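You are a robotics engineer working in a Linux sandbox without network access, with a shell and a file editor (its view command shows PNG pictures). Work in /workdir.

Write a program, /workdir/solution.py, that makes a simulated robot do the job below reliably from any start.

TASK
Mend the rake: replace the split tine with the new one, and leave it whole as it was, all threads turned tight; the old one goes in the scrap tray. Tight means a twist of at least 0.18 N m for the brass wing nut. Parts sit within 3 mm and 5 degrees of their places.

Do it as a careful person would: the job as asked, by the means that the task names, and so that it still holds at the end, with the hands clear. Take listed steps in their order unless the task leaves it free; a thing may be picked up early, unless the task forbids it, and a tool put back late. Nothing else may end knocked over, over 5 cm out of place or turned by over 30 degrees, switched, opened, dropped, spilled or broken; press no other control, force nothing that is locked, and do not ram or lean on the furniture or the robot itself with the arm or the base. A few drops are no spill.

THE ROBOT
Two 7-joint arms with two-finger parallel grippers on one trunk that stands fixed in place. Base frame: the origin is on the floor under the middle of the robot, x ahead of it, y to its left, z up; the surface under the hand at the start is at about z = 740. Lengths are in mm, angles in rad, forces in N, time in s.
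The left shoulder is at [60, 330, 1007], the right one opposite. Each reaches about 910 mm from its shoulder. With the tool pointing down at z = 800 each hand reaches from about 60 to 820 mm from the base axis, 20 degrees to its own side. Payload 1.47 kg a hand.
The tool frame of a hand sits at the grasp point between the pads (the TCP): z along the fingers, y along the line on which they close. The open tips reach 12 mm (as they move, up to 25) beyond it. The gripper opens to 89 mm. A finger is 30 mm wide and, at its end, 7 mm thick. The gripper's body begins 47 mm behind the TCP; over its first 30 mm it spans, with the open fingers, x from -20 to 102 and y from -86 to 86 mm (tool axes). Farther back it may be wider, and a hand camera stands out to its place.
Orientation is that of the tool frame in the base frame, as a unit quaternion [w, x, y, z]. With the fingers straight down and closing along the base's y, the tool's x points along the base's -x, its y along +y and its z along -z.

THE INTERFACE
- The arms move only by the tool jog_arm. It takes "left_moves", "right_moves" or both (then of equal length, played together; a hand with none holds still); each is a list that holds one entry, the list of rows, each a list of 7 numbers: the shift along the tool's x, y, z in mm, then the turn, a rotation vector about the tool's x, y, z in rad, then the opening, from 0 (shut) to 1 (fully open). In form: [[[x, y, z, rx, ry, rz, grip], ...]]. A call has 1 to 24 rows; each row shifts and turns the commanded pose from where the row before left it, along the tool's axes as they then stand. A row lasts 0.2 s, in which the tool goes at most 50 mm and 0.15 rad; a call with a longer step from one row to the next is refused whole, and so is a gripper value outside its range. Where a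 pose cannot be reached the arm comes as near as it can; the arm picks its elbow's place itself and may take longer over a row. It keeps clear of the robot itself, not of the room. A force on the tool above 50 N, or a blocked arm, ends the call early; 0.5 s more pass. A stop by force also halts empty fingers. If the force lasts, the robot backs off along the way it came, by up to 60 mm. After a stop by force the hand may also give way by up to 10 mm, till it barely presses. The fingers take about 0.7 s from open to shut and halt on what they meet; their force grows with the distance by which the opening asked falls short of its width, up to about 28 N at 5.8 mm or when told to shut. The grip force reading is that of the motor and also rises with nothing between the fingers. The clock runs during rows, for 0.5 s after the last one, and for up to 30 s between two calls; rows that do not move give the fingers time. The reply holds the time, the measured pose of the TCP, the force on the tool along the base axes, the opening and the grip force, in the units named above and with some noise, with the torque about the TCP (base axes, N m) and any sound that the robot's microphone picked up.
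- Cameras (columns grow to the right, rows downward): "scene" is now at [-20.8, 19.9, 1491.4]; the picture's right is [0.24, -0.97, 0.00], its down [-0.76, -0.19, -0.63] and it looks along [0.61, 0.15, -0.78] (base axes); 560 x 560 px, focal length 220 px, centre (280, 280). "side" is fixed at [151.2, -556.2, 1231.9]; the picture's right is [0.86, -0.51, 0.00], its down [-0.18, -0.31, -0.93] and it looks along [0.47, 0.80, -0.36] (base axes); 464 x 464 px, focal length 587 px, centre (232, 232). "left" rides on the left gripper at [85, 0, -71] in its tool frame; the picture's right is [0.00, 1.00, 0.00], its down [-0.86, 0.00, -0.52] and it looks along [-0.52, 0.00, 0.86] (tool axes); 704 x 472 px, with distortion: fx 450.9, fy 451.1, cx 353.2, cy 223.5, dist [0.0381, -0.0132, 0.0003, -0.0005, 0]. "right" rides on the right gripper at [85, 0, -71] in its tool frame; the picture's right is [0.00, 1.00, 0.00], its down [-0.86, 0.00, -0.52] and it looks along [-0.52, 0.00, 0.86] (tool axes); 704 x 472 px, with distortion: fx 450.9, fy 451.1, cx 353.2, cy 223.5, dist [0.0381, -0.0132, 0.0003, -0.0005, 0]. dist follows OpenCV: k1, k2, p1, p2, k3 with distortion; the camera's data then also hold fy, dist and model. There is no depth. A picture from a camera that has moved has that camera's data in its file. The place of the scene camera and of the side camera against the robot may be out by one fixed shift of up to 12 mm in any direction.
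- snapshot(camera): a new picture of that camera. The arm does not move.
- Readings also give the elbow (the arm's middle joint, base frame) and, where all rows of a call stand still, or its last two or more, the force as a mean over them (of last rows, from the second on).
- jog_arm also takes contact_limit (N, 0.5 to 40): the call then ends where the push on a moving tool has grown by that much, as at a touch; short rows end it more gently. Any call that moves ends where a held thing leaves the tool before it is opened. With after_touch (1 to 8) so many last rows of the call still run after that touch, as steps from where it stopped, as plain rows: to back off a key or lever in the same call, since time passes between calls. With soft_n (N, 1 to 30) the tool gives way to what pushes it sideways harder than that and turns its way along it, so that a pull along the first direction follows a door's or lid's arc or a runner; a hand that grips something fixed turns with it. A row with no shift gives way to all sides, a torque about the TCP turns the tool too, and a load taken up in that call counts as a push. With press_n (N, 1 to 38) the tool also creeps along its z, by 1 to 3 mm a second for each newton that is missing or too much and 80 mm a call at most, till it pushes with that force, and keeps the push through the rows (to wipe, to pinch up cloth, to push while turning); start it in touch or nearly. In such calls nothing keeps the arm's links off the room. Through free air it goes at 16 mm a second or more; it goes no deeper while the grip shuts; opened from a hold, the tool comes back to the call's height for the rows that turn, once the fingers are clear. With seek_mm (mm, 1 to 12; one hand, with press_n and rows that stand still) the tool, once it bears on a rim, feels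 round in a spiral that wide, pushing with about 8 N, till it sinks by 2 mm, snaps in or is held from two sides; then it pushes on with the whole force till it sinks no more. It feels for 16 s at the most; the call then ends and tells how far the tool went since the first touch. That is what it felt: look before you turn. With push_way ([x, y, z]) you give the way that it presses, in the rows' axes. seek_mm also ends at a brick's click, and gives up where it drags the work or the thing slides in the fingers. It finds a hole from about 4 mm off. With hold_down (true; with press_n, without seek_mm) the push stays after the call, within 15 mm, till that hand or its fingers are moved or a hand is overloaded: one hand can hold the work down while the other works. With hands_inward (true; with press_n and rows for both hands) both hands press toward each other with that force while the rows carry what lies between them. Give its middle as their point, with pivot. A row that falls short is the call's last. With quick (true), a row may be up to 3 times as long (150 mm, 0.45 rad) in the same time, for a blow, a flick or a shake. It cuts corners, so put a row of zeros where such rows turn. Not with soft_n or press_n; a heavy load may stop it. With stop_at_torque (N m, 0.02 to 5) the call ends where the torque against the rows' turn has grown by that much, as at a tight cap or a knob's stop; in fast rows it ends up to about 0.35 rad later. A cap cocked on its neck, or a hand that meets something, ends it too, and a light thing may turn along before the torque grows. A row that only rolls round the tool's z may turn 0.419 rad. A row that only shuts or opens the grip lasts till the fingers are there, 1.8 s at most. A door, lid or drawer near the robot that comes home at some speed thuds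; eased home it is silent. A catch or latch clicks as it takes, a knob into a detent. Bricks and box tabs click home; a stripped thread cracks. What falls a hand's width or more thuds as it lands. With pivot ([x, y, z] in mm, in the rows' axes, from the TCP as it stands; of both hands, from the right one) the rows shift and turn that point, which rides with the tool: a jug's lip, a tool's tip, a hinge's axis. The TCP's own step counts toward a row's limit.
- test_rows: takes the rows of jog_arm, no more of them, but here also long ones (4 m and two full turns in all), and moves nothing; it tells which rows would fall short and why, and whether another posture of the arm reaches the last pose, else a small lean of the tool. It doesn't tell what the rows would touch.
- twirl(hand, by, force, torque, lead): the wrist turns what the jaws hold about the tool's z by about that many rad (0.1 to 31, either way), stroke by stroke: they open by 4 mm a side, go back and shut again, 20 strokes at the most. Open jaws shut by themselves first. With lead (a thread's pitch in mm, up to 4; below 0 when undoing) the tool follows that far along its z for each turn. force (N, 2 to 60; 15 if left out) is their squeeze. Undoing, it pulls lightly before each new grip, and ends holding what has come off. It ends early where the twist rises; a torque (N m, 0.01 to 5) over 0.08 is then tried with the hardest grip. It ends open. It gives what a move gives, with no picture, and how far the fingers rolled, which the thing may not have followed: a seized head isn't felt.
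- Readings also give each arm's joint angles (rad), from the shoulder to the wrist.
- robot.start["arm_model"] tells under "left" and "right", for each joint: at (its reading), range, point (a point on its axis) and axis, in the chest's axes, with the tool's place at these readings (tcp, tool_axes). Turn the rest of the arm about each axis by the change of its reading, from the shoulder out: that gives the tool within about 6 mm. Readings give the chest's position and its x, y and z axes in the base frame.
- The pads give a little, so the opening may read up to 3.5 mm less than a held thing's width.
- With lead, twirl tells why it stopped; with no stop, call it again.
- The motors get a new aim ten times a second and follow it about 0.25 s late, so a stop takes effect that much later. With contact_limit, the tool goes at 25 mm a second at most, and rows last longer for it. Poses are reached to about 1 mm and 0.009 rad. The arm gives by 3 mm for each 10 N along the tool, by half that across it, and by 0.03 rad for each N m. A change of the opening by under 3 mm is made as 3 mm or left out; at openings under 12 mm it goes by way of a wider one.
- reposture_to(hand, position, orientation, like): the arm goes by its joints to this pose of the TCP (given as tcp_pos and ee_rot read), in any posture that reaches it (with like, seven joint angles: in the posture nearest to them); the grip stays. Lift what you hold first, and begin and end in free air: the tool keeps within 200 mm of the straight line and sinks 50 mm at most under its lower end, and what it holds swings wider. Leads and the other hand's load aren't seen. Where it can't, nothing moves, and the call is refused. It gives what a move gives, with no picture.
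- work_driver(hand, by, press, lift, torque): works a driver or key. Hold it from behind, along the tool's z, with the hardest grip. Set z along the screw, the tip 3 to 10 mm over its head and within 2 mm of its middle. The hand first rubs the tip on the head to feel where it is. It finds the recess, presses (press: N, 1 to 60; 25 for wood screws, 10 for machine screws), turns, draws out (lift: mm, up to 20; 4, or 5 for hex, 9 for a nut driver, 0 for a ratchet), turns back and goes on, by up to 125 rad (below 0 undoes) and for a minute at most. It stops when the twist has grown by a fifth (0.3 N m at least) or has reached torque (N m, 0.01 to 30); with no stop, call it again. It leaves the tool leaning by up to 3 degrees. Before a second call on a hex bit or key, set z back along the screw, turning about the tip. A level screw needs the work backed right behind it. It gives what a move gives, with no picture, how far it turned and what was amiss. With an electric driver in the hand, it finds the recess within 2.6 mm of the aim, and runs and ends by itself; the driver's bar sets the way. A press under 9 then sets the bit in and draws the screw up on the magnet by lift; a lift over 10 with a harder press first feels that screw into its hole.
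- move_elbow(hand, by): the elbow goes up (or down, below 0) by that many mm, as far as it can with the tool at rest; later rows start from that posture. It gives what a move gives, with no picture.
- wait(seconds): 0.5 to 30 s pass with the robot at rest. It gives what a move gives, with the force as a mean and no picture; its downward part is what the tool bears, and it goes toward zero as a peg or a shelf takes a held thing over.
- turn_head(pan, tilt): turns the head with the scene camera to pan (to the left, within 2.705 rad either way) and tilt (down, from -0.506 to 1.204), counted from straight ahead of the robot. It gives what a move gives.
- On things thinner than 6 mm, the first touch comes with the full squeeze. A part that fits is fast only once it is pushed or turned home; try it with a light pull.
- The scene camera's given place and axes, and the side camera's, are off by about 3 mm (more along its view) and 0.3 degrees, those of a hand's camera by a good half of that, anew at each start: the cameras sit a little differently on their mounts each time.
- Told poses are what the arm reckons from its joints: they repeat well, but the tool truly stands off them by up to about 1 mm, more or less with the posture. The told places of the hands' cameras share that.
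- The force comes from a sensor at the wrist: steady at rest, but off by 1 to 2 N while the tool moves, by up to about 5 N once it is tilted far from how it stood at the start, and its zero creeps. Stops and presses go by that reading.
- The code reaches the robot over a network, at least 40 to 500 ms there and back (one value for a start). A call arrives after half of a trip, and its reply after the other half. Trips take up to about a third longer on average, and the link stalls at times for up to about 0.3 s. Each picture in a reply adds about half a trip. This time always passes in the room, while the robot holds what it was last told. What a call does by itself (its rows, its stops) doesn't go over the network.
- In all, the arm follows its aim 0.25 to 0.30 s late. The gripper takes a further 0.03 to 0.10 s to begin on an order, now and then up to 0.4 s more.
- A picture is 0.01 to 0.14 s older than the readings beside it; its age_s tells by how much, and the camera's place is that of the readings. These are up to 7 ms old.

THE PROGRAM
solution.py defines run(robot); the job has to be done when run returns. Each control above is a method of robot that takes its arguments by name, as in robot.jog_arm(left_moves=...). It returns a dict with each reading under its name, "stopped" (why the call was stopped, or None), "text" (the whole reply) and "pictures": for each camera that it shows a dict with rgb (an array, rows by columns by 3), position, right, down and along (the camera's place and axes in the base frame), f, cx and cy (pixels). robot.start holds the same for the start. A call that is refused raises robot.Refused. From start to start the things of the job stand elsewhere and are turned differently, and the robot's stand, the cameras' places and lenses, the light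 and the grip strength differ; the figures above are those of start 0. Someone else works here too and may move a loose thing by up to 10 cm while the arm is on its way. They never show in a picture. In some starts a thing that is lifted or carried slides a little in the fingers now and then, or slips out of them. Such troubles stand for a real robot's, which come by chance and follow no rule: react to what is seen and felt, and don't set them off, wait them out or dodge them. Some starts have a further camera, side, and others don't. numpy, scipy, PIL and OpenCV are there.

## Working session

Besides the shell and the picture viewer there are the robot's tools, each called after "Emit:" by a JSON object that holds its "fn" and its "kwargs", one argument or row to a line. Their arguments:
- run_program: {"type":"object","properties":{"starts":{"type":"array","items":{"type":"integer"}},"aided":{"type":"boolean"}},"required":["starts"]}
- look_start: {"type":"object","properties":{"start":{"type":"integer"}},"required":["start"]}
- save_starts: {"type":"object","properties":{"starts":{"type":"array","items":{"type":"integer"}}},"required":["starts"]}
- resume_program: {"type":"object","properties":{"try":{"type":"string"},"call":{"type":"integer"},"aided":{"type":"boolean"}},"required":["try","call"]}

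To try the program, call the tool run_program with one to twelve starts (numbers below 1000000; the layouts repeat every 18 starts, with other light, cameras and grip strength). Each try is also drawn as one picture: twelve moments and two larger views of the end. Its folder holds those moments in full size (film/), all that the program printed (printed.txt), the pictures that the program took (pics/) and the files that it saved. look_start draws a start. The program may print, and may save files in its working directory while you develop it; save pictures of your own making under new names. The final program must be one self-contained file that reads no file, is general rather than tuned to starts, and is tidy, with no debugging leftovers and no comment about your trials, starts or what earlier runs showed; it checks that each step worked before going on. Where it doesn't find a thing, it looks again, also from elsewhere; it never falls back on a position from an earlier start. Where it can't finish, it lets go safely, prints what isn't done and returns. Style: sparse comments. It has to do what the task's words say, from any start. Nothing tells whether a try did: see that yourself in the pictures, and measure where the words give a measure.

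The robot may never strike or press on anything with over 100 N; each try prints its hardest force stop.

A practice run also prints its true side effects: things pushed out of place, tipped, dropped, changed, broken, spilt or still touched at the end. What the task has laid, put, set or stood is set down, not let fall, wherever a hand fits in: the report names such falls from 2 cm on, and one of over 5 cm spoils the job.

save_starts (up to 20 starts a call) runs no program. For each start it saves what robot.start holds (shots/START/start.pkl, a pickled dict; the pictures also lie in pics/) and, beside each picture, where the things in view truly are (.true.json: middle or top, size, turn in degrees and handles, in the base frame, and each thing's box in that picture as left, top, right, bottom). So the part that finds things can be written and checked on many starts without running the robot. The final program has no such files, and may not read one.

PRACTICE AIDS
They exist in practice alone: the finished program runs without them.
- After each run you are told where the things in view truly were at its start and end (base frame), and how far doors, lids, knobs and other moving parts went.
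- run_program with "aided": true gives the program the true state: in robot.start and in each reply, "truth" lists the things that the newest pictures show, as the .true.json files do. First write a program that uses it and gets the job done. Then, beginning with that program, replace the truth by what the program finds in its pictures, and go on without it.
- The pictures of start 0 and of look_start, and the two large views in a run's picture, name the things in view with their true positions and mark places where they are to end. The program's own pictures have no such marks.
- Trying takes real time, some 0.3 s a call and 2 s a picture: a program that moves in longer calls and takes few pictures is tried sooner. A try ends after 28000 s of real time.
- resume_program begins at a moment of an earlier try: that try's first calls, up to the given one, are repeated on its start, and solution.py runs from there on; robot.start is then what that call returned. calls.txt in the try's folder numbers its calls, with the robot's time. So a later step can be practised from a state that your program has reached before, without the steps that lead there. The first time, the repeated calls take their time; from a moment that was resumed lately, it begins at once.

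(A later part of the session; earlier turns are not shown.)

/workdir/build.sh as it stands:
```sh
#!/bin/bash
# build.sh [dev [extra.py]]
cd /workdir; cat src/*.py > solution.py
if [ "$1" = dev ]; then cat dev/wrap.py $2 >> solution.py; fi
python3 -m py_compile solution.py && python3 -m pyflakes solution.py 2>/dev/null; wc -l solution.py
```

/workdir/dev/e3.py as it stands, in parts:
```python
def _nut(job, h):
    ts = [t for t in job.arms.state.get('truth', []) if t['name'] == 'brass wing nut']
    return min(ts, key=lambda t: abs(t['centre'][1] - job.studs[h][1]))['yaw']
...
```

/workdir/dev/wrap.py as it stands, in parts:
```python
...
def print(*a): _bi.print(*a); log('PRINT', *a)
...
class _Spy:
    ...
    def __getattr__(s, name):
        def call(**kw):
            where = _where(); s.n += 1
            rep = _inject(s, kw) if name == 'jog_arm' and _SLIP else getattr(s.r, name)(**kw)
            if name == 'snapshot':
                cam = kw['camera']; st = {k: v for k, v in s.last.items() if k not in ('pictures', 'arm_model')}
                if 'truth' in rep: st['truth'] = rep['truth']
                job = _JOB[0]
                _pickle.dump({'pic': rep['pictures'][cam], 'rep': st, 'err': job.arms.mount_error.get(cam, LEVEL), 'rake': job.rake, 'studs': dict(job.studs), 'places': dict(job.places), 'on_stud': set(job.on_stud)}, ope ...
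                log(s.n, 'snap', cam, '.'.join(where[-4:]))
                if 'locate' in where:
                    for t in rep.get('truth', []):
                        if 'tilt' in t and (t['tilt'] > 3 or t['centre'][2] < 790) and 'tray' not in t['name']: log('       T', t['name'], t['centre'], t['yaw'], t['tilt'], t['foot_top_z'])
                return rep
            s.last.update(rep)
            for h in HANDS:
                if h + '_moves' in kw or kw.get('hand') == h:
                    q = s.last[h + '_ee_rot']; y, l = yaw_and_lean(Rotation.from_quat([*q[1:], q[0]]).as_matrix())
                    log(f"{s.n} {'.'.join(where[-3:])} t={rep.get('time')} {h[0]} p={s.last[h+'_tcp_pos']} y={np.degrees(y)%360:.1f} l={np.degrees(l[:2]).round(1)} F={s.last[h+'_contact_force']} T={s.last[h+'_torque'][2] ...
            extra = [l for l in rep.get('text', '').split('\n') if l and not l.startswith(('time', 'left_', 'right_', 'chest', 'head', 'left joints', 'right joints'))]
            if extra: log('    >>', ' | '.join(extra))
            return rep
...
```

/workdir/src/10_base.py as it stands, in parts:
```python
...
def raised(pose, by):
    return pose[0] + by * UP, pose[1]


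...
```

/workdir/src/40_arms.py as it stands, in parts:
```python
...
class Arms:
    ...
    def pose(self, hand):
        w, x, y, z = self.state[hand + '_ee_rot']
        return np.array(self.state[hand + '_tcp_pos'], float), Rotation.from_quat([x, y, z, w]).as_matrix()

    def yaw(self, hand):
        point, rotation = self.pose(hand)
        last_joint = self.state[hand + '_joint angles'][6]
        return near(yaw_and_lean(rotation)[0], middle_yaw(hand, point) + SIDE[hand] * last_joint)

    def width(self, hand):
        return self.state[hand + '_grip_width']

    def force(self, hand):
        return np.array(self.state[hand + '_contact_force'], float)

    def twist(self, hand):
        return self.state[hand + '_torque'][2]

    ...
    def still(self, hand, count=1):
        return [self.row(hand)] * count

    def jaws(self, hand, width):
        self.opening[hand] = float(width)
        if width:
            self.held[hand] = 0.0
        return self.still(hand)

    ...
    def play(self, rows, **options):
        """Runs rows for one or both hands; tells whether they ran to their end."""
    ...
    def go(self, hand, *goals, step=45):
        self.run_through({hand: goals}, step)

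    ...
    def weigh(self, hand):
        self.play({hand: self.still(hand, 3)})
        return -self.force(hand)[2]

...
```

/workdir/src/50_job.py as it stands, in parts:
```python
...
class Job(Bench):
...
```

View /workdir/runs/013_start403/film.png

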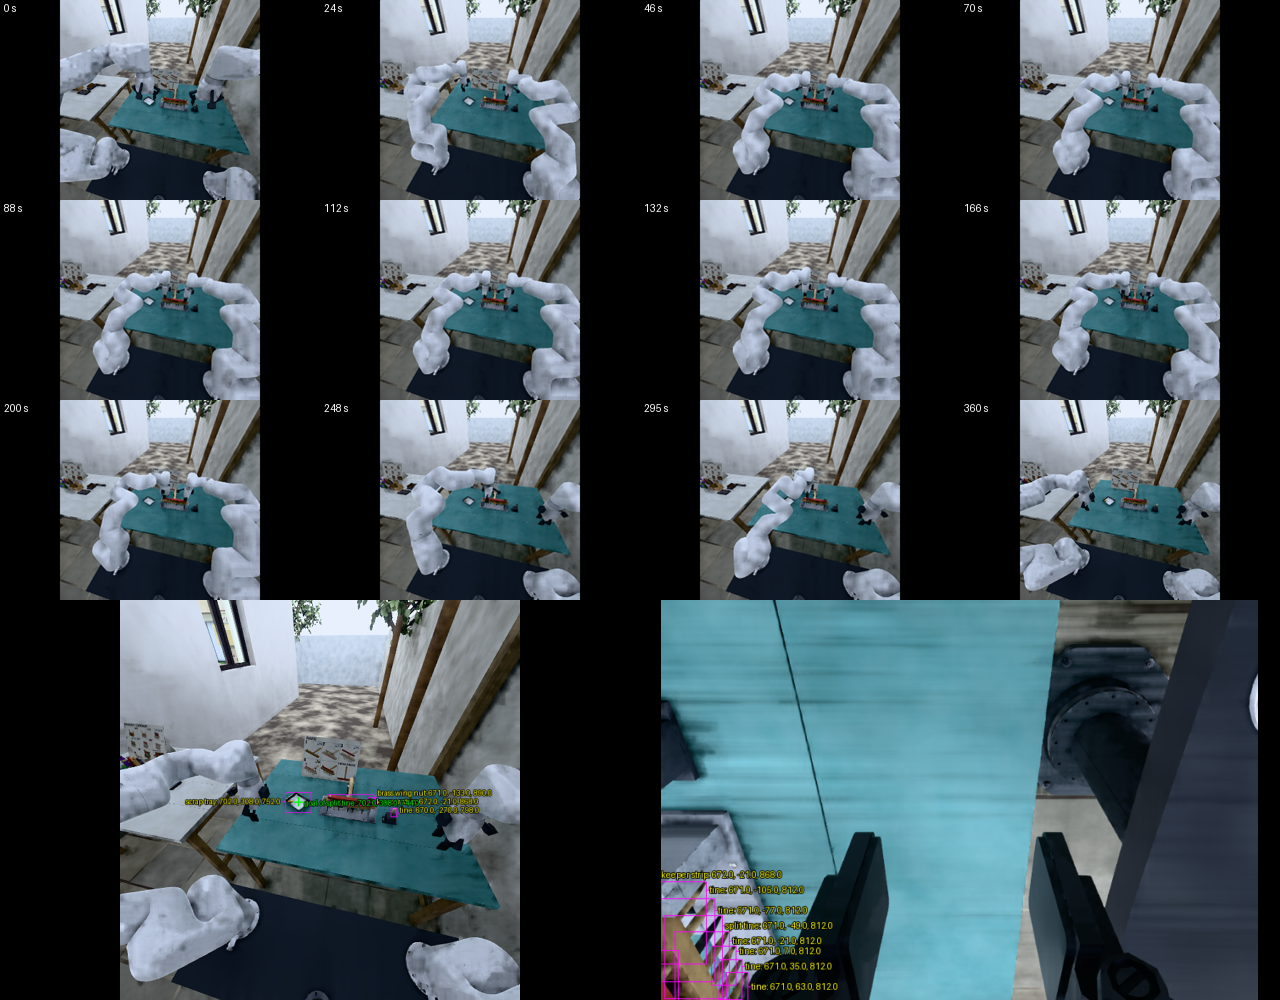

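```bash
cd /workdir && sed -i "s/'right joints'))\]/'right joints', 'stops so far'))]/" dev/wrap.py; for s in 410 407; do echo == $s; awk '/slip planned/{p=1} p' runs/013_start$s/log.txt | grep -v "sight_nuts\|>> stops so far: . the hardest at .. N$\|look_down\| snap \|stops so far: ., the hardest at .. N$" | sed -n 1,62p | dev/fl 150 | sed 's/ j=.*//'; done
```

```text
== 410
 slip planned ('remove_nuts' 'left' False) 15
43 remove_nuts.lift_off.go t=118.0 l p=[619.7 41.6 911.6] y=270.2 F=[0.0 -0.2 -0.5] T=0.0 w=15.6
44 remove_nuts.lift_off.weigh t=119.1 l p=[619.7 41.6 911.5] y=270.2 F=[0.1 -0.2 -0.4] T=-0.01 w=15.6
45 remove_nuts.lift_off.go t=120.7 l p=[619.3 41.8 919.4] y=270.2 F=[-0.1 0.5 -0.4] T=-0.01 w=15.6
46 remove_nuts.lift_off.weigh t=121.9 l p=[619.2 41.8 919.2] y=270.2 F=[-0.2 0.5 -0.6] T=-0.01 w=15.6
 INJECTED slip left [618.8 41.5 919.3]
48 remove_nuts.set_down.travel t=124.6 l p=[618.8 41.5 919.3] y=268.5 F=[-0.8 0.3 0.3] T=-0.86 w=0.0
PRINT Setback: a part slipped out of the left hand.
49 clear_hands.open t=125.9 l p=[619.0 41.7 919.4] y=269.0 F=[-0.9 0.8 0.0] T=-0.53 w=16.4
50 clear_hands.go t=126.9 l p=[619.4 41.7 936.0] y=270.0 F=[0.1 0.2 -0.2] T=0.0 w=15.6
 >> stopped in row 2 (left hand): the held thing left the tool
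PRINT While clearing the left hand: a move was cut short.
51 clear_hands.go t=128.3 r p=[620.5 -182.5 936.4] y=270.3 F=[0.6 0.3 0.3] T=0.0 w=45.6
 see_nut -> ([618.67 40.25 876.] 1.152)
 see_nut -> ([620.7 -178.73 876.] 1.676)
 see_nut -> ([619.14 38.92 876.] 1.152)
 see_nut -> ([620.46 -183.74 876.] 1.676)
 see_nut -> ([618.72 45.38 876.] 1.152)
 see_nut -> ([620.49 -177.58 876.] 1.710)
 triangulate -> ([618.9 42.12 892.82] [0. 0. 0.])
 triangulate -> ([620.47 -180.7 892.7] [0. 0. 0.])
64 remove_nuts.straddle_nuts.travel t=154.0 l p=[619.5 41.4 932.4] y=245.9 F=[0.0 0.3 -0.2] T=0.0 w=46.4
64 remove_nuts.straddle_nuts.travel t=154.0 r p=[621.0 -180.6 931.6] y=97.8 F=[0.1 0.0 0.3] T=0.01 w=45.6
65 remove_nuts.straddle_nuts t=155.6 l p=[619.1 42.6 907.1] y=245.9 F=[0.1 -0.2 0.1] T=-0.01 w=46.4
65 remove_nuts.straddle_nuts t=155.6 r p=[619.9 -180.4 907.3] y=97.9 F=[0.5 0.3 -0.1] T=0.01 w=45.6
66 remove_nuts.stroke t=158.8 l p=[619.2 42.3 907.1] y=269.4 F=[0.5 1.0 -0.3] T=-0.72 w=16.4
66 remove_nuts.stroke t=158.8 r p=[621.0 -182.3 908.4] y=270.8 F=[0.0 -3.9 0.4] T=0.01 w=16.8
67 remove_nuts.stroke t=164.6 l p=[619.1 44.7 907.4] y=271.8 F=[-0.4 2.8 -0.1] T=-0.01 w=15.6
68 remove_nuts t=165.6 l p=[619.1 42.6 908.3] y=271.8 F=[0.2 0.3 -0.2] T=-0.01 w=46.0
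68 remove_nuts t=165.6 r p=[620.3 -180.5 908.2] y=270.8 F=[0.4 0.1 0.4] T=0.01 w=45.6
69 remove_nuts.lift_off.weigh t=166.8 l p=[619.0 42.7 908.2] y=271.7 F=[0.0 -0.1 -0.4] T=-0.01 w=46.0
70 lift_off._gripped.grip t=168.2 l p=[619.1 42.7 908.2] y=271.7 F=[0.1 0.1 0.3] T=-0.01 w=15.6
71 remove_nuts.lift_off.go t=169.5 l p=[618.9 42.7 911.7] y=271.7 F=[0.1 0.1 -0.2] T=-0.01 w=15.6
72 remove_nuts.lift_off.weigh t=170.7 l p=[618.9 42.8 911.6] y=271.8 F=[0.3 -0.1 -0.3] T=-0.01 w=15.6
73 remove_nuts.lift_off.go t=172.2 l p=[618.6 43.0 920.6] y=271.8 F=[0.1 0.4 -0.2] T=-0.01 w=15.6
74 remove_nuts.lift_off.weigh t=173.4 l p=[618.5 43.0 920.4] y=271.8 F=[0.1 0.1 -0.3] T=-0.01 w=15.6
75 remove_nuts.set_down.travel t=176.6 l p=[468.7 145.8 807.6] y=270.1 F=[-0.4 -0.2 -0.2] T=0.0 w=15.6
76 remove_nuts.set_down.go t=177.8 l p=[469.4 143.9 786.3] y=270.5 F=[0.0 0.1 -0.2] T=0.0 w=15.6
77 remove_nuts.set_down.feel t=180.1 l p=[469.8 144.6 768.2] y=270.4 F=[-0.1 0.1 0.1] T=-0.01 w=15.6
 >> stopped in row 9 (left hand): touch
78 remove_nuts.set_down.open t=181.3 l p=[469.8 144.6 768.2] y=270.4 F=[-0.1 0.0 0.3] T=0.0 w=46.0
79 set_down.rise.go t=182.9 l p=[469.4 144.9 807.9] y=270.4 F=[0.1 0.3 -0.3] T=0.0 w=46.0
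80 remove_nuts.lift_off.weigh t=184.1 r p=[620.4 -180.6 908.2] y=270.6 F=[0.5 -0.3 0.3] T=0.01 w=45.6
81 lift_off._gripped.grip t=185.4 r p=[620.4 -180.6 908.2] y=270.6 F=[0.4 -0.1 0.4] T=0.01 w=16.8
 slip planned ('remove_nuts' 'right' False) 15
82 remove_nuts.lift_off.go t=186.8 r p=[620.1 -180.7 912.0] y=270.6 F=[0.2 -0.4 0.2] T=0.0 w=16.8
83 remove_nuts.lift_off.weigh t=188.0 r p=[620.1 -180.7 911.8] y=270.6 F=[0.1 -0.3 0.1] T=0.01 w=16.8
84 remove_nuts.lift_off.go t=189.5 r p=[620.7 -180.8 920.6] y=270.6 F=[0.2 0.1 0.1] T=0.0 w=16.8
85 remove_nuts.lift_off.weigh t=190.7 r p=[620.7 -180.8 920.6] y=270.6 F=[0.1 0.1 0.2] T=0.01 w=16.8
 INJECTED slip right [620.6 -180.8 920.6]
87 remove_nuts.set_down.travel t=193.7 r p=[620.6 -180.8 920.6] y=270.6 F=[-0.5 0.1 0.5] T=-0.02 w=0.0
PRINT Setback: a part slipped out of the right hand.
88 clear_hands.go t=196.0 l p=[469.6 144.6 936.7] y=270.4 F=[0.1 0.0 0.0] T=0.0 w=46.0
89 clear_hands.open t=197.0 r p=[620.6 -180.9 920.6] y=270.6 F=[0.3 0.2 0.5] T=0.01 w=19.9
90 clear_hands.go t=198.2 r p=[620.9 -181.0 936.5] y=270.6 F=[0.2 0.0 0.3] T=0.01 w=19.9
 see_nut -> ([620.44 -179.06 876.] 1.571)
 see_nut -> ([620.16 -183.87 876.] 1.571)
 see_nut -> ([620.34 -178.21 876.] 1.536)
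 triangulate -> ([620.25 -181.01 892.41] [0. 0. 0.])
97 remove_nuts.straddle_nuts.travel t=211.1 r p=[620.4 -180.9 932.0] y=87.7 F=[0.4 0.1 0.4] T=0.01 w=46.0
98 remove_nuts.straddle_nuts t=212.7 r p=[620.3 -180.6 907.0] y=88.2 F=[0.3 -0.1 -0.1] T=0.01 w=46.0
99 remove_nuts.stroke t=215.4 r p=[605.5 -198.1 902.0] y=220.9 F=[-3.7 -4.1 1.7] T=0.0 w=0.0
== 407
 slip planned ('remove_nuts' 'left' False) 8
42 remove_nuts.lift_off.go t=118.1 l p=[570.6 141.0 911.3] y=270.4 F=[-0.1 -0.3 -0.5] T=0.0 w=15.6
43 remove_nuts.lift_off.weigh t=119.3 l p=[570.6 141.0 911.3] y=270.4 F=[-0.2 -0.4 -0.5] T=0.0 w=15.6
 INJECTED slip left [570.3 141.8 914.9]
45 remove_nuts.lift_off.go t=122.6 l p=[570.3 141.8 914.9] y=270.1 F=[-0.1 -0.5 0.2] T=-0.13 w=0.0
PRINT Setback: a part slipped out of the left hand.
46 clear_hands.open t=123.9 l p=[570.3 142.1 914.6] y=270.1 F=[0.1 -0.3 -0.1] T=0.0 w=16.4
47 clear_hands.go t=125.3 l p=[570.1 142.0 936.6] y=270.1 F=[-0.1 -0.3 -0.5] T=0.0 w=16.4
48 clear_hands.go t=126.7 r p=[570.3 -82.0 936.3] y=270.0 F=[0.0 0.1 0.0] T=0.0 w=45.5
 see_nut -> ([570.4 140.49 876.] 1.222)
 see_nut -> ([570.92 -79.09 876.] 1.536)
 see_nut -> ([570.55 139.96 876.] 1.222)
 see_nut -> None
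 see_nut -> ([570.88 -80.67 881.] 1.536)
 see_nut -> ([570.38 146.07 876.] 1.222)
 see_nut -> ([571.09 -78.39 876.] 1.536)
 triangulate -> ([570.47 142.99 892.67] [0. 0. 0.])
 triangulate -> ([570.99 -81.41 892.49] [0. 0. 0.])
61 remove_nuts.straddle_nuts.travel t=152.0 l p=[570.1 143.2 931.6] y=70.0 F=[-0.2 -0.4 -0.2] T=0.0 w=46.3
61 remove_nuts.straddle_nuts.travel t=152.0 r p=[570.6 -81.6 931.8] y=87.7 F=[-0.1 0.1 -0.2] T=0.0 w=45.5
62 remove_nuts.straddle_nuts t=153.6 l p=[570.0 142.8 907.2] y=70.0 F=[0.1 -0.1 -0.2] T=0.01 w=46.3
62 remove_nuts.straddle_nuts t=153.6 r p=[571.0 -81.5 906.6] y=87.7 F=[0.1 -0.1 -0.1] T=0.0 w=45.5
63 remove_nuts.stroke t=157.3 l p=[554.4 123.4 903.5] y=251.7 F=[-0.5 -0.7 -0.6] T=0.01 w=0.0
63 remove_nuts.stroke t=157.3 r p=[572.2 -79.6 913.0] y=270.9 F=[-1.5 -2.4 -0.3] T=-0.01 w=16.9
 >> stopped in row 11 (left hand): the held thing left the tool
64 remove_nuts t=158.6 l p=[541.1 125.8 895.5] y=251.8 F=[-28.2 5.6 -1.0] T=0.23 w=42.4
64 remove_nuts t=158.6 r p=[571.4 -79.2 913.3] y=270.3 F=[0.0 -0.1 -0.3] T=0.0 w=45.5
65 remove_nuts.lift_off.weigh t=159.8 l p=[541.2 125.7 895.5] y=251.8 F=[-27.4 5.6 -0.7] T=0.24 w=42.9
66 lift_off._gripped.grip t=161.4 l p=[553.8 122.0 903.6] y=251.2 F=[-1.5 -3.4 0.9] T=-0.02 w=0.0
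67 _gripped.grip.open t=162.5 l p=[551.2 122.9 902.7] y=251.8 F=[-7.6 -1.3 1.1] T=0.05 w=14.3
PRINT Setback: the left hand missed its grip.
68 clear_hands.go t=163.9 l p=[554.2 124.2 935.7] y=251.8 F=[0.1 -0.4 -0.4] T=0.0 w=14.8
69 clear_hands.go t=165.3 r p=[572.6 -79.2 935.9] y=270.3 F=[0.1 -0.3 0.1] T=0.0 w=45.5
 see_nut -> ([570.95 140.55 876.] 1.222)
 see_nut -> ([571.6 -78.93 876.] 1.361)
 see_nut -> ([571.24 139.49 876.] 1.222)
 see_nut -> ([571.4 -84.67 876.] 1.361)
 see_nut -> ([571.1 146.43 876.] 1.222)
 see_nut -> ([571.38 -78.15 876.] 1.361)
 triangulate -> ([571.16 142.97 893.19] [0. 0. 0.])
 triangulate -> ([571.38 -81.44 892.82] [0. 0. 0.])
82 remove_nuts.straddle_nuts.travel t=190.8 l p=[571.0 143.0 933.2] y=70.0 F=[0.0 -0.3 -0.4] T=0.01 w=46.0
82 remove_nuts.straddle_nuts.travel t=190.8 r p=[571.4 -81.1 932.6] y=78.0 F=[0.3 -0.2 -0.1] T=0.0 w=45.5
83 remove_nuts.straddle_nuts t=192.4 l p=[571.1 143.3 906.9] y=70.0 F=[-0.1 -0.4 -0.3] T=0.01 w=46.0
83 remove_nuts.straddle_nuts t=192.4 r p=[571.2 -81.7 907.4] y=78.0 F=[-0.1 -0.2 0.2] T=0.0 w=45.5
84 remove_nuts.stroke t=196.1 l p=[553.4 122.3 902.6] y=251.6 F=[-1.8 -1.4 -0.7] T=0.0 w=0.0
84 remove_nuts.stroke t=196.1 r p=[572.4 -79.3 913.6] y=254.5 F=[0.2 -0.4 -0.2] T=-0.01 w=16.9
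 >> stopped in row 11 (left hand): the held thing left the tool
85 remove_nuts t=197.5 l p=[551.9 123.6 903.3] y=251.4 F=[-6.0 0.1 0.8] T=0.05 w=47.3
85 remove_nuts t=197.5 r p=[572.5 -79.8 914.0] y=254.3 F=[0.2 -0.3 0.0] T=0.0 w=45.5
86 remove_nuts.lift_off.weigh t=198.8 l p=[552.0 123.6 903.2] y=251.5 F=[-6.0 0.1 0.5] T=0.05 w=47.3
87 lift_off._gripped.grip t=204.6 l p=[553.5 122.5 904.6] y=251.0 F=[-2.5 -1.8 3.0] T=0.01 w=22.1
88 remove_nuts.lift_off.go t=206.0 l p=[552.3 122.8 906.6] y=251.5 F=[-1.9 -3.8 2.0] T=-0.02 w=0.0
PRINT Setback: a part slipped out of the left hand.
89 clear_hands.open t=207.4 l p=[552.4 122.8 906.5] y=251.6 F=[0.2 -0.4 -0.6] T=0.0 w=16.1
90 clear_hands.go t=208.8 l p=[552.5 124.5 935.0] y=251.6 F=[0.2 -0.6 -0.7] T=0.0 w=16.1
91 clear_hands.go t=210.2 r p=[572.1 -79.7 935.8] y=254.3 F=[0.0 0.0 -0.2] T=0.0 w=45.5
 see_nut -> ([571.75 141.19 876.] 1.745)
 see_nut -> ([571.16 -78.96 876.] 1.257)
 see_nut -> ([571.46 140.21 876.] 1.745)
 see_nut -> ([571.16 -84.68 876.] 1.257)
 see_nut -> ([571.47 146.2 876.] 1.745)
```

```bash
cd /workdir && awk '/slip planned/{p=1} p' runs/013_start400/log.txt | grep -v "sight_nuts\|look_down\| snap \|see_nut\|clear_hands\|weigh\|straddle\|^STEP" | uniq | sed -n 3,200p | dev/fl 140 | sed 's/ j=.*//; s/remove_nuts\.//; s/ t=[0-9.]*//; s/brass wing //' | awk '!s[$0]++' | cut -c1-110 | sed -n 1,95p
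```

```text
44 lift_off.go l p=[569.2 191.4 919.5] y=269.7 F=[-0.2 -0.1 -0.4] T=0.0 w=15.6
 INJECTED slip left [419.9 295.4 935.4]
47 set_down.travel l p=[419.9 295.4 935.4] y=269.7 F=[-0.2 0.1 -0.2] T=0.0 w=0.0
PRINT Setback: a part slipped out of the left hand.
 >> right hand out of reach approached as far as the arm can: row 1
 T nut [411.0 304.0 750.0] 71.0 0 [740.0 761.0]
 fit_silhouette -> (<[410.51 302.63 740.] z=[0.0 0.0 1.0]> 0.780)
 fit_silhouette -> (<[411.51 303.63 740.] z=[0.0 0.0 1.0]> 0.770)
 locate -> <[411.51 303.63 740.] z=[0.0 0.0 1.0]>
 triangulate -> ([569.81 -32.12 893.07] [0. 0. 0.])
69 stroke r p=[570.2 -31.9 907.8] y=269.8 F=[0.0 -0.4 0.3] T=-0.01 w=16.7
70 remove_nuts r p=[570.3 -31.9 907.8] y=269.8 F=[-0.2 -0.1 0.5] T=-0.01 w=45.6
72 lift_off._gripped.grip r p=[570.2 -31.9 907.7] y=269.8 F=[0.0 -0.2 0.4] T=-0.01 w=16.7
 slip planned ('remove_nuts' 'right' False) 12
73 lift_off.go r p=[569.9 -32.3 911.9] y=269.8 F=[-0.2 0.4 -0.3] T=0.0 w=16.7
75 lift_off.go r p=[570.6 -31.8 919.8] y=269.8 F=[-0.2 0.4 0.0] T=0.0 w=16.7
 INJECTED slip right [570.4 -31.8 919.7]
PRINT Setback: a part slipped out of the right hand.
 triangulate -> ([570.09 -32. 893.12] [0. 0. 0.])
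89 stroke r p=[568.0 -20.8 916.8] y=271.0 F=[-1.7 11.6 7.7] T=-0.04 w=0.0
PRINT Setback: a nut is not between the fingers.
 T tine [568.0 165.0 827.0] -93.0 5 [776.0 877.0]
 T tine [568.0 137.0 825.0] -94.0 5 [774.0 876.0]
 T tine [568.0 109.0 823.0] -84.0 5 [773.0 874.0]
 T tine [569.0 81.0 822.0] -82.0 5 [771.0 872.0]
 T tine [569.0 25.0 818.0] -77.0 5 [768.0 869.0]
 T tine [569.0 -4.0 817.0] -81.0 5 [766.0 867.0]
 T keeper strip [572.0 77.0 877.0] -90.0 5 [863.0 892.0]
 T nut [570.0 -49.0 884.0] 178.0 93 [868.0 899.0]
 T split tine [568.0 53.0 820.0] -80.0 5 [769.0 871.0]
 T olive rake [685.0 79.0 857.0] -90.0 5 [810.0 904.0]
 fit_silhouette -> (<[691.99 109.31 748.19] z=[0.949 -0.315 0.0]> 0.611)
 fit_silhouette -> (<[576.98 -46.48 876.39] z=[0.525 0.587 -0.616]> 0.367)
 >> left hand out of reach approached as far as the arm can: row 1
 fit_silhouette -> (<[701.95 106.01 740.] z=[0.0 0.0 1.0]> 0.000)
 fit_silhouette -> (<[653.79 29.04 748.29] z=[0.637 0.771 0.0]> 0.545)
 fit_silhouette -> (<[577.32 -29.91 870.29] z=[0.0 -1.0 0.0]> 0.774)
 fit_silhouette -> (<[547.36 2.97 870.29] z=[0.866 -0.5 0.0]> 0.288)
 fit_silhouette -> (<[546.84 82.29 876.39] z=[0.788 0.023 -0.616]> 0.609)
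 fit_silhouette -> (<[570.15 -39.23 884.3] z=[-0.06 -0.998 0.009]> 0.753)
 locate -> <[570.15 -39.23 884.3] z=[-0.06 -0.998 0.009]>
111 bring_back.pick_up.travel l p=[379.9 339.6 1016.4] y=270.0 F=[-0.4 0.2 -0.1] T=-0.01 w=88.7
112 bring_back.pick_up.travel r p=[568.5 -64.4 967.6] y=86.3 F=[0.4 0.4 0.3] T=0.01 w=46.0
113 bring_back.pick_up.go r p=[568.3 -64.4 927.5] y=86.3 F=[0.1 0.2 0.1] T=0.0 w=46.0
114 bring_back.pick_up.feel r p=[568.4 -63.7 897.5] y=86.3 F=[-0.1 0.2 -0.1] T=0.0 w=46.0
115 pick_up._gripped.grip r p=[568.5 -63.7 897.7] y=86.3 F=[0.2 -0.3 0.7] T=-0.01 w=4.0
116 _gripped.grip.open r p=[568.5 -63.7 897.7] y=86.3 F=[0.1 0.0 0.4] T=0.0 w=18.8
PRINT Setback: the right hand missed its grip.
 T nut [570.0 -43.0 890.0] 86.0 74 [870.0 909.0]
 fit_silhouette -> (<[579.04 -22.69 876.39] z=[0.583 -0.53 -0.616]> 0.855)
 fit_silhouette -> (<[543.51 -12.99 876.39] z=[0.782 -0.101 -0.616]> 0.598)
 fit_silhouette -> (<[543.17 67.66 876.39] z=[0.784 -0.081 -0.616]> 0.454)
 fit_silhouette -> (<[544.1 69.53 876.39] z=[0.78 -0.115 -0.616]> 0.456)
 fit_silhouette -> (<[568.76 -33.65 883.] z=[0.0 -0.0 -1.0]> 0.672)
 locate -> <[568.76 -33.65 883.] z=[0.0 -0.0 -1.0]>
133 bring_back.pick_up.travel l p=[379.8 340.0 1016.1] y=270.0 F=[-0.3 0.0 0.0] T=0.0 w=88.7
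134 bring_back.pick_up.travel r p=[575.9 -34.2 955.6] y=175.4 F=[0.0 0.0 0.1] T=-0.01 w=46.0
135 bring_back.pick_up.go r p=[575.1 -34.2 915.2] y=175.4 F=[0.0 0.1 -0.2] T=0.0 w=46.0
136 bring_back.pick_up.feel r p=[576.0 -34.1 896.7] y=175.4 F=[-0.4 0.0 1.4] T=0.0 w=46.0
 >> stopped in row 7 (right hand): touch
137 bring_back.pick_up.go r p=[576.0 -34.4 955.4] y=175.4 F=[0.2 0.4 0.1] T=0.0 w=46.0
PRINT Setback: the right hand met something beside the nut.
 T nut [570.0 -44.0 890.0] 85.0 79 [871.0 909.0]
 fit_silhouette -> (<[579.83 -22.55 876.39] z=[0.55 -0.564 -0.616]> 0.876)
 fit_silhouette -> (<[569.62 -30.1 882.35] z=[-0.059 -0.34 -0.938]> 0.663)
 locate -> <[569.62 -30.1 882.35] z=[-0.059 -0.34 -0.938]>
153 bring_back.pick_up.travel l p=[379.8 340.0 1016.1] y=270.0 F=[-0.5 0.1 0.0] T=0.0 w=88.7
154 bring_back.pick_up.travel r p=[568.7 -33.5 951.1] y=267.2 F=[0.1 0.2 0.2] T=-0.01 w=46.0
155 bring_back.pick_up.go r p=[568.9 -34.0 910.5] y=267.2 F=[-0.1 0.0 0.0] T=-0.02 w=46.0
156 bring_back.pick_up.feel r p=[569.2 -33.6 880.9] y=267.2 F=[0.2 0.1 0.2] T=-0.01 w=46.0
157 pick_up._gripped.grip r p=[568.8 -33.3 881.0] y=267.7 F=[-0.7 0.3 0.4] T=0.29 w=22.4
158 bring_back.pick_up.go r p=[568.9 -34.2 911.3] y=266.8 F=[0.0 0.2 -0.7] T=-0.02 w=22.0
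159 bring_back.pick_up.go r p=[569.5 -33.6 950.3] y=267.4 F=[0.0 0.1 -0.8] T=-0.01 w=22.0
 pick_up -> (right <[3.23 0.69 -1.35] z=[-0.342 -0.045 0.938]>)
160 put_down.set_down.travel r p=[418.7 -131.0 809.3] y=270.1 F=[-0.3 0.1 -0.6] T=0.02 w=22.0
161 put_down.set_down.go r p=[419.7 -130.8 789.0] y=270.1 F=[0.0 0.3 -0.2] T=-0.03 w=22.0
162 put_down.set_down.feel r p=[419.6 -130.9 768.5] y=270.0 F=[0.2 -0.5 0.7] T=-0.01 w=22.0
 >> stopped in row 9 (right hand): touch
163 put_down.set_down.open r p=[419.7 -131.7 768.6] y=270.0 F=[0.1 0.1 -0.4] T=0.0 w=34.4
164 set_down.rise.go r p=[419.7 -131.9 808.6] y=270.0 F=[0.0 0.5 -0.5] T=-0.01 w=34.4
 T keeper strip [420.0 -23.0 746.0] -90.0 0 [740.0 752.0]
 T nut [425.0 150.0 748.0] -61.0 90 [734.0 762.0]
 fit_silhouette -> (<[433.65 157.76 748.29] z=[-0.866 -0.5 0.0]> 0.808)
 fit_silhouette -> (<[434.25 154.4 748.29] z=[-0.885 -0.465 0.0]> 0.853)
 locate -> <[434.25 154.4 748.29] z=[-0.885 -0.465 0.0]>
172 bring_back.pick_up.travel l p=[380.2 340.1 1016.1] y=270.0 F=[-0.6 0.2 0.2] T=-0.01 w=88.7
173 pick_up.travel.travel l p=[380.1 340.0 1016.0] y=270.0 F=[-0.6 0.2 0.2] T=0.0 w=88.7
173 pick_up.travel.travel r p=[420.1 -169.1 980.1] y=90.4 F=[-0.2 0.4 -0.1] T=-0.03 w=46.0
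174 bring_back.pick_up.travel r p=[424.9 149.4 833.8] y=297.3 F=[-0.1 0.4 0.1] T=-0.03 w=46.0
175 bring_back.pick_up.travel r p=[424.4 149.3 833.9] y=297.5 F=[0.0 0.5 0.1] T=-0.03 w=46.0
176 bring_back.pick_up.go r p=[425.3 149.9 792.9] y=297.9 F=[-0.3 0.2 0.0] T=-0.02 w=46.0
177 bring_back.pick_up.feel r p=[424.6 149.2 763.2] y=297.9 F=[-0.2 0.6 0.0] T=-0.02 w=46.0
178 pick_up._gripped.grip r p=[424.9 149.8 764.6] y=297.6 F=[-0.2 0.1 2.0] T=-0.01 w=21.3
179 bring_back.pick_up.go r p=[424.8 149.0 793.0] y=297.6 F=[0.1 0.6 -0.1] T=-0.01 w=21.3
180 bring_back.pick_up.go r p=[424.5 149.7 934.0] y=298.2 F=[-0.3 0.3 -0.4] T=-0.02 w=20.7
```

```bash
cd /workdir && sed -n 60,64p runs/013_start407/calls.txt | cut -c1-150; cat > /tmp/x.py <<'EOF'
def _main(job):
    a=job.arms; h='left'; a.opening={'left':46.0,'right':46.0}
    def st(t): _bi.print(t, a.pose(h)[0], round(np.degrees(a.yaw(h)),1), a.force(h), a.twist(h), a.width(h), a.state['stopped'])
    a.weigh(h); st('open'); a.play({h:a.jaws(h,0)+a.still(h,3)}); st('shut'); low=a.pose(h)
    for k in (1,2,4,8,12):
        a.go(h,raised(low,k),step=3); a.weigh(h); st(f'up {k}')
    for t in a.robot.snapshot(camera='left')['truth']:
        if 'nut' in t['name'] or 'keeper' in t['name']: _bi.print(t['name'],t['centre'],t['yaw'],t['tilt'])
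_init = Job.__init__
def _resumed(job, robot):
    robot.start = dict(robot.start); robot.start.setdefault('pictures', {}); _init(job, robot)
Job.__init__ = _resumed
EOF
./build.sh dev /tmp/x.py
```

```text
60 149.4 s snapshot
61 152.0 s jog_arm
62 153.6 s jog_arm
63 157.3 s jog_arm
64 158.6 s jog_arm
1760 solution.py
```

Emit:
{"fn": "resume_program", "kwargs": {
  "try": "runs/013_start407",
  "call": 62,
  "aided": true
}}

```text
start 407: the program ran to its end; ended at 169 s after 13 calls; force stops 0; side effects: rake nut is still touched; picture: runs/014_start407/film.png
truly, at the start (base frame, mm): tine middle [570.0, 114.0, 812.0], turned -90.0 degrees; tine middle [570.0, 86.0, 812.0], turned -90.0 degrees; tine middle [570.0, 58.0, 812.0], turned -90.0 degrees; tine middle [570.0, 30.0, 812.0], turned -90.0 degrees; tine middle [570.0, -220.0, 798.0], turned -90.0 degrees; tine middle [570.0, -26.0, 812.0], turned -90.0 degrees; tine middle [570.0, -54.0, 812.0], turned -90.0 degrees; keeper strip middle [570.0, 30.0, 868.0], turned -90.0 degrees; brass wing nut middle [570.0, 142.0, 884.0], turned -90.0 degrees; brass wing nut middle [570.0, -82.0, 884.0], turned -90.0 degrees; split tine middle [570.0, 2.0, 812.0], turned -90.0 degrees; rake scrap top [696.0, 358.0, 744.0], turned -129.0 degrees; olive rake middle [684.0, 30.0, 853.0], turned -90.0 degrees
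truly, at the end (base frame, mm): tine middle [570.0, 115.0, 812.0], turned -90.0 degrees; tine middle [570.0, 87.0, 812.0], turned -90.0 degrees; tine middle [570.0, 59.0, 812.0], turned -90.0 degrees; tine middle [570.0, 31.0, 812.0], turned -90.0 degrees; tine middle [570.0, -220.0, 798.0], turned -90.0 degrees; tine middle [570.0, -25.0, 812.0], turned -90.0 degrees; tine middle [570.0, -53.0, 812.0], turned -90.0 degrees; keeper strip middle [570.0, 31.0, 868.0], turned -90.0 degrees; brass wing nut middle [570.0, 143.0, 903.0], turned 70.0 degrees; brass wing nut middle [570.0, -81.0, 890.0], turned 88.0 degrees; split tine middle [570.0, 3.0, 812.0], turned -90.0 degrees; rake scrap top [696.0, 358.0, 744.0], turned -129.0 degrees; olive rake middle [684.0, 31.0, 853.0], turned -90.0 degrees; scrap tray middle [696.0, 358.0, 752.0], turned -129.0 degrees; leaflet middle [967.0, 295.0, 873.0], turned -86.0 degrees
open [570.1 142.8 907.3] 70.0 [ 0.  -0.2 -0.3] 0.01 46.3 None
shut [570.1 142.8 907.4] 69.5 [ 0.1 -0.3 -0.4] 0.02 16.9 None
up 1 [570.1 142.6 907.6] 69.5 [ 0.  -0.8 -0.3] 0.02 16.9 None
up 2 [570.6 143.3 910.1] 69.5 [-0.2 -0.5 -0.7] 0.01 16.9 None
up 4 [569.7 143.7 910.8] 69.5 [-0.1 -0.3 -0.8] 0.0 16.9 None
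up 8 [570.4 141.7 915.9] 69.5 [-0.2 -0.4 -0.7] 0.0 16.9 None
up 12 [570.1 142.9 919.6] 69.5 [ 0.1 -0.3 -1.1] 0.0 16.9 None
keeper strip [570.0, 31.0, 868.0] -90.0 0
brass wing nut [570.0, 143.0, 903.0] 70.0 0
brass wing nut [570.0, -81.0, 890.0] 88.0 0
time 169.2 calls 13
```

```bash
cd /workdir && awk '/^[0-9]+ /{n=$1} n>=180' runs/013_start400/log.txt | grep -v "sight_nuts\|look_down\| snap \|see_nut\|clear_hands\|weigh\|straddle\|^STEP\|T keeper" | uniq | dev/fl 170 | sed 's/ j=.*//; s/remove_nuts\.//; s/ t=[0-9.]*//; s/brass wing //' | awk '!s[$0]++' | cut -c1-120 | head -50; grep -B1 -A1 "out of reach" runs/013_start4*/log.txt | grep -v "snap\|^--" | sed 's/F=.* w=/w=/; s/runs.013_start//; s/.log.txt//' | dev/fl 120 | head -12
```

```text
180 bring_back.pick_up.go r p=[424.5 149.7 934.0] y=298.2 F=[-0.3 0.3 -0.4] T=-0.02 w=20.7
 pick_up -> (right <[-0.3 10.33 16.36] z=[-0.002 -1.0 -0.005]>)
181 set_down.travel.travel l p=[380.1 340.0 1016.1] y=270.0 F=[-0.8 0.4 -0.5] T=0.0 w=88.7
181 set_down.travel.travel r p=[424.4 149.6 933.8] y=298.2 F=[-0.2 0.3 -0.3] T=-0.02 w=20.7
182 put_down.set_down.travel r p=[418.6 -134.4 804.4] y=269.8 F=[-0.1 0.1 -0.2] T=-0.02 w=20.7
183 put_down.set_down.go r p=[419.8 -134.1 784.6] y=269.8 F=[-0.1 0.2 0.2] T=-0.01 w=20.7
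184 put_down.set_down.feel r p=[420.1 -134.3 776.8] y=270.2 F=[0.0 -0.1 0.7] T=-0.01 w=20.7
 >> stopped in row 5 (right hand): touch
185 put_down.set_down.open r p=[420.1 -134.3 776.8] y=270.2 F=[0.3 0.2 -0.1] T=-0.01 w=32.5
186 set_down.rise.go r p=[420.5 -134.4 816.6] y=270.2 F=[-0.1 0.4 -0.3] T=-0.03 w=32.5
 T nut [411.0 304.0 750.0] 71.0 0 [740.0 761.0]
 T nut [420.0 -134.0 760.0] -89.0 90 [746.0 774.0]
 fit_silhouette -> (<[431.19 -128.37 748.19] z=[-1.0 0.0 0.0]> 0.912)
 fit_silhouette -> (<[430.17 -134.68 760.53] z=[-0.999 0.049 -0.022]> 0.861)
 locate -> <[430.17 -134.68 760.53] z=[-0.999 0.049 -0.022]>
193 bring_back.pick_up.travel l p=[380.1 340.0 1016.0] y=270.1 F=[-0.5 0.3 0.0] T=0.0 w=88.3
194 bring_back.pick_up.travel r p=[404.4 -134.2 844.6] y=357.9 F=[-0.1 0.3 -0.1] T=-0.01 w=46.0
195 bring_back.pick_up.go r p=[405.7 -133.7 803.6] y=357.9 F=[-0.1 0.5 0.1] T=-0.01 w=46.0
196 bring_back.pick_up.feel r p=[404.5 -133.9 774.9] y=357.9 F=[0.0 0.2 0.3] T=0.0 w=45.6
 >> stopped in row 9 (right hand): touch
197 pick_up._gripped.grip r p=[404.5 -133.0 776.4] y=357.9 F=[0.1 0.2 2.8] T=0.0 w=33.6
198 bring_back.pick_up.go r p=[404.6 -134.7 802.1] y=358.1 F=[0.4 0.5 -0.4] T=-0.02 w=33.6
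199 bring_back.pick_up.go r p=[404.8 -133.0 934.8] y=358.1 F=[-0.1 0.1 -0.3] T=0.0 w=33.6
 pick_up -> (right <[-25.81 -0.72 15.72] z=[1.0 0.013 0.028]>)
200 put_down.set_down.travel r p=[420.0 -141.4 813.6] y=269.9 F=[0.3 0.2 -0.3] T=0.02 w=33.6
201 put_down.set_down.go r p=[420.3 -142.8 794.5] y=270.2 F=[0.0 0.6 -0.4] T=-0.01 w=33.6
202 put_down.set_down.feel r p=[420.2 -142.0 782.7] y=270.1 F=[-0.4 0.3 0.2] T=-0.04 w=0.0
 >> stopped in row 5 (right hand): the held thing left the tool
PRINT Setback: a part slipped out of the right hand.
 >> right hand out of reach approached as far as the arm can: row 1
 T nut [422.0 -187.0 748.0] -13.0 90 [734.0 762.0]
 fit_silhouette -> (<[425.4 -176.69 748.29] z=[-0.342 -0.94 0.0]> 0.900)
 fit_silhouette -> (<[424.22 -177.13 748.29] z=[-0.23 -0.973 0.0]> 0.818)
 locate -> <[424.22 -177.13 748.29] z=[-0.23 -0.973 0.0]>
216 bring_back.pick_up.travel l p=[380.1 340.0 1016.0] y=270.1 F=[-0.8 0.3 0.1] T=-0.01 w=88.7
217 bring_back.pick_up.travel r p=[418.3 -202.4 833.6] y=77.1 F=[0.1 0.4 -0.2] T=0.0 w=45.6
218 bring_back.pick_up.go r p=[418.5 -200.8 793.7] y=76.6 F=[0.0 0.4 -0.2] T=-0.01 w=45.6
219 bring_back.pick_up.feel r p=[418.8 -201.7 763.0] y=76.5 F=[0.5 0.3 -0.4] T=-0.01 w=45.6
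220 pick_up._gripped.grip r p=[419.0 -201.6 764.3] y=76.5 F=[-0.3 0.2 3.5] T=-0.02 w=33.6
221 bring_back.pick_up.go r p=[418.1 -201.6 792.2] y=76.9 F=[-0.2 0.0 -0.5] T=0.0 w=33.6
222 bring_back.pick_up.go r p=[417.3 -201.7 934.9] y=76.6 F=[0.0 0.3 -0.5] T=-0.01 w=33.6
 pick_up -> (right <[-24.96 0.62 16.08] z=[1.0 -0.004 -0.003]>)
223 put_down.set_down.travel r p=[419.5 -141.1 812.2] y=270.1 F=[0.2 0.4 -0.2] T=0.03 w=33.6
224 put_down.set_down.travel r p=[419.4 -141.2 812.6] y=270.1 F=[0.1 0.1 -0.4] T=0.02 w=33.6
225 put_down.set_down.go r p=[418.7 -142.4 793.7] y=270.2 F=[0.2 -0.2 -0.3] T=0.02 w=33.6
226 put_down.set_down.feel r p=[419.2 -142.2 783.1] y=270.2 F=[0.2 0.0 -0.3] T=0.03 w=3.6
PRINT Not done: take the nuts off; take the keeper off; find the split tine; put the split tine in the tray; fit the new
230 withdraw.travel l p=[380.1 340.0 1016.0] y=270.0 F=[-0.8 0.2 0.3] T=-0.01 w=88.7
230 withdraw.travel r p=[380.5 -340.4 1015.4] y=90.0 F=[0.0 0.4 -0.5] T=-0.02 w=19.9
400-52 look_down.travel.travel t=137.8 r p=[380.1 -339.9 1018.2] y=90.0 w=45.6 j=[0.4 -0.6 -0.2]
400: >> right hand out of reach approached as far as the arm can: row 1
400-53 check_nuts.look_down.travel t=140.6 l p=[569.5 167.3 935.8] y=270.2 w=46.0 j=[0.1 0.2 -0.0]
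400-100 examine.look_down.travel t=224.9 l p=[701.9 120.8 980.6] y=270.2 w=88.3 j=[0.6 0.9 0.5]
400: >> left hand out of reach approached as far as the arm can: row 1
400-124 search.look_down.travel t=269.6 r p=[419.5 -99.5 980.0] y=270.0 w=88.7 j=[1.5 -0.2 -0.2]
400: >> right hand out of reach approached as far as the arm can: row 1
400-131 examine.look_down.travel t=283.6 r p=[585.5 -43.6 980.1] y=90.3 w=88.7 j=[0.9 0.5 0.2]
400: >> right hand out of reach approached as far as the arm can: row 1
400-151 examine.look_down.travel t=320.1 r p=[585.9 -44.4 980.5] y=90.2 w=88.7 j=[0.8 0.5 0.2]
400: >> right hand out of reach approached as far as the arm can: row 1
400-168 examine.look_down.travel t=354.6 l p=[425.1 137.6 979.9] y=90.2 w=88.3 j=[1.4 -0.3 -0.2]
```

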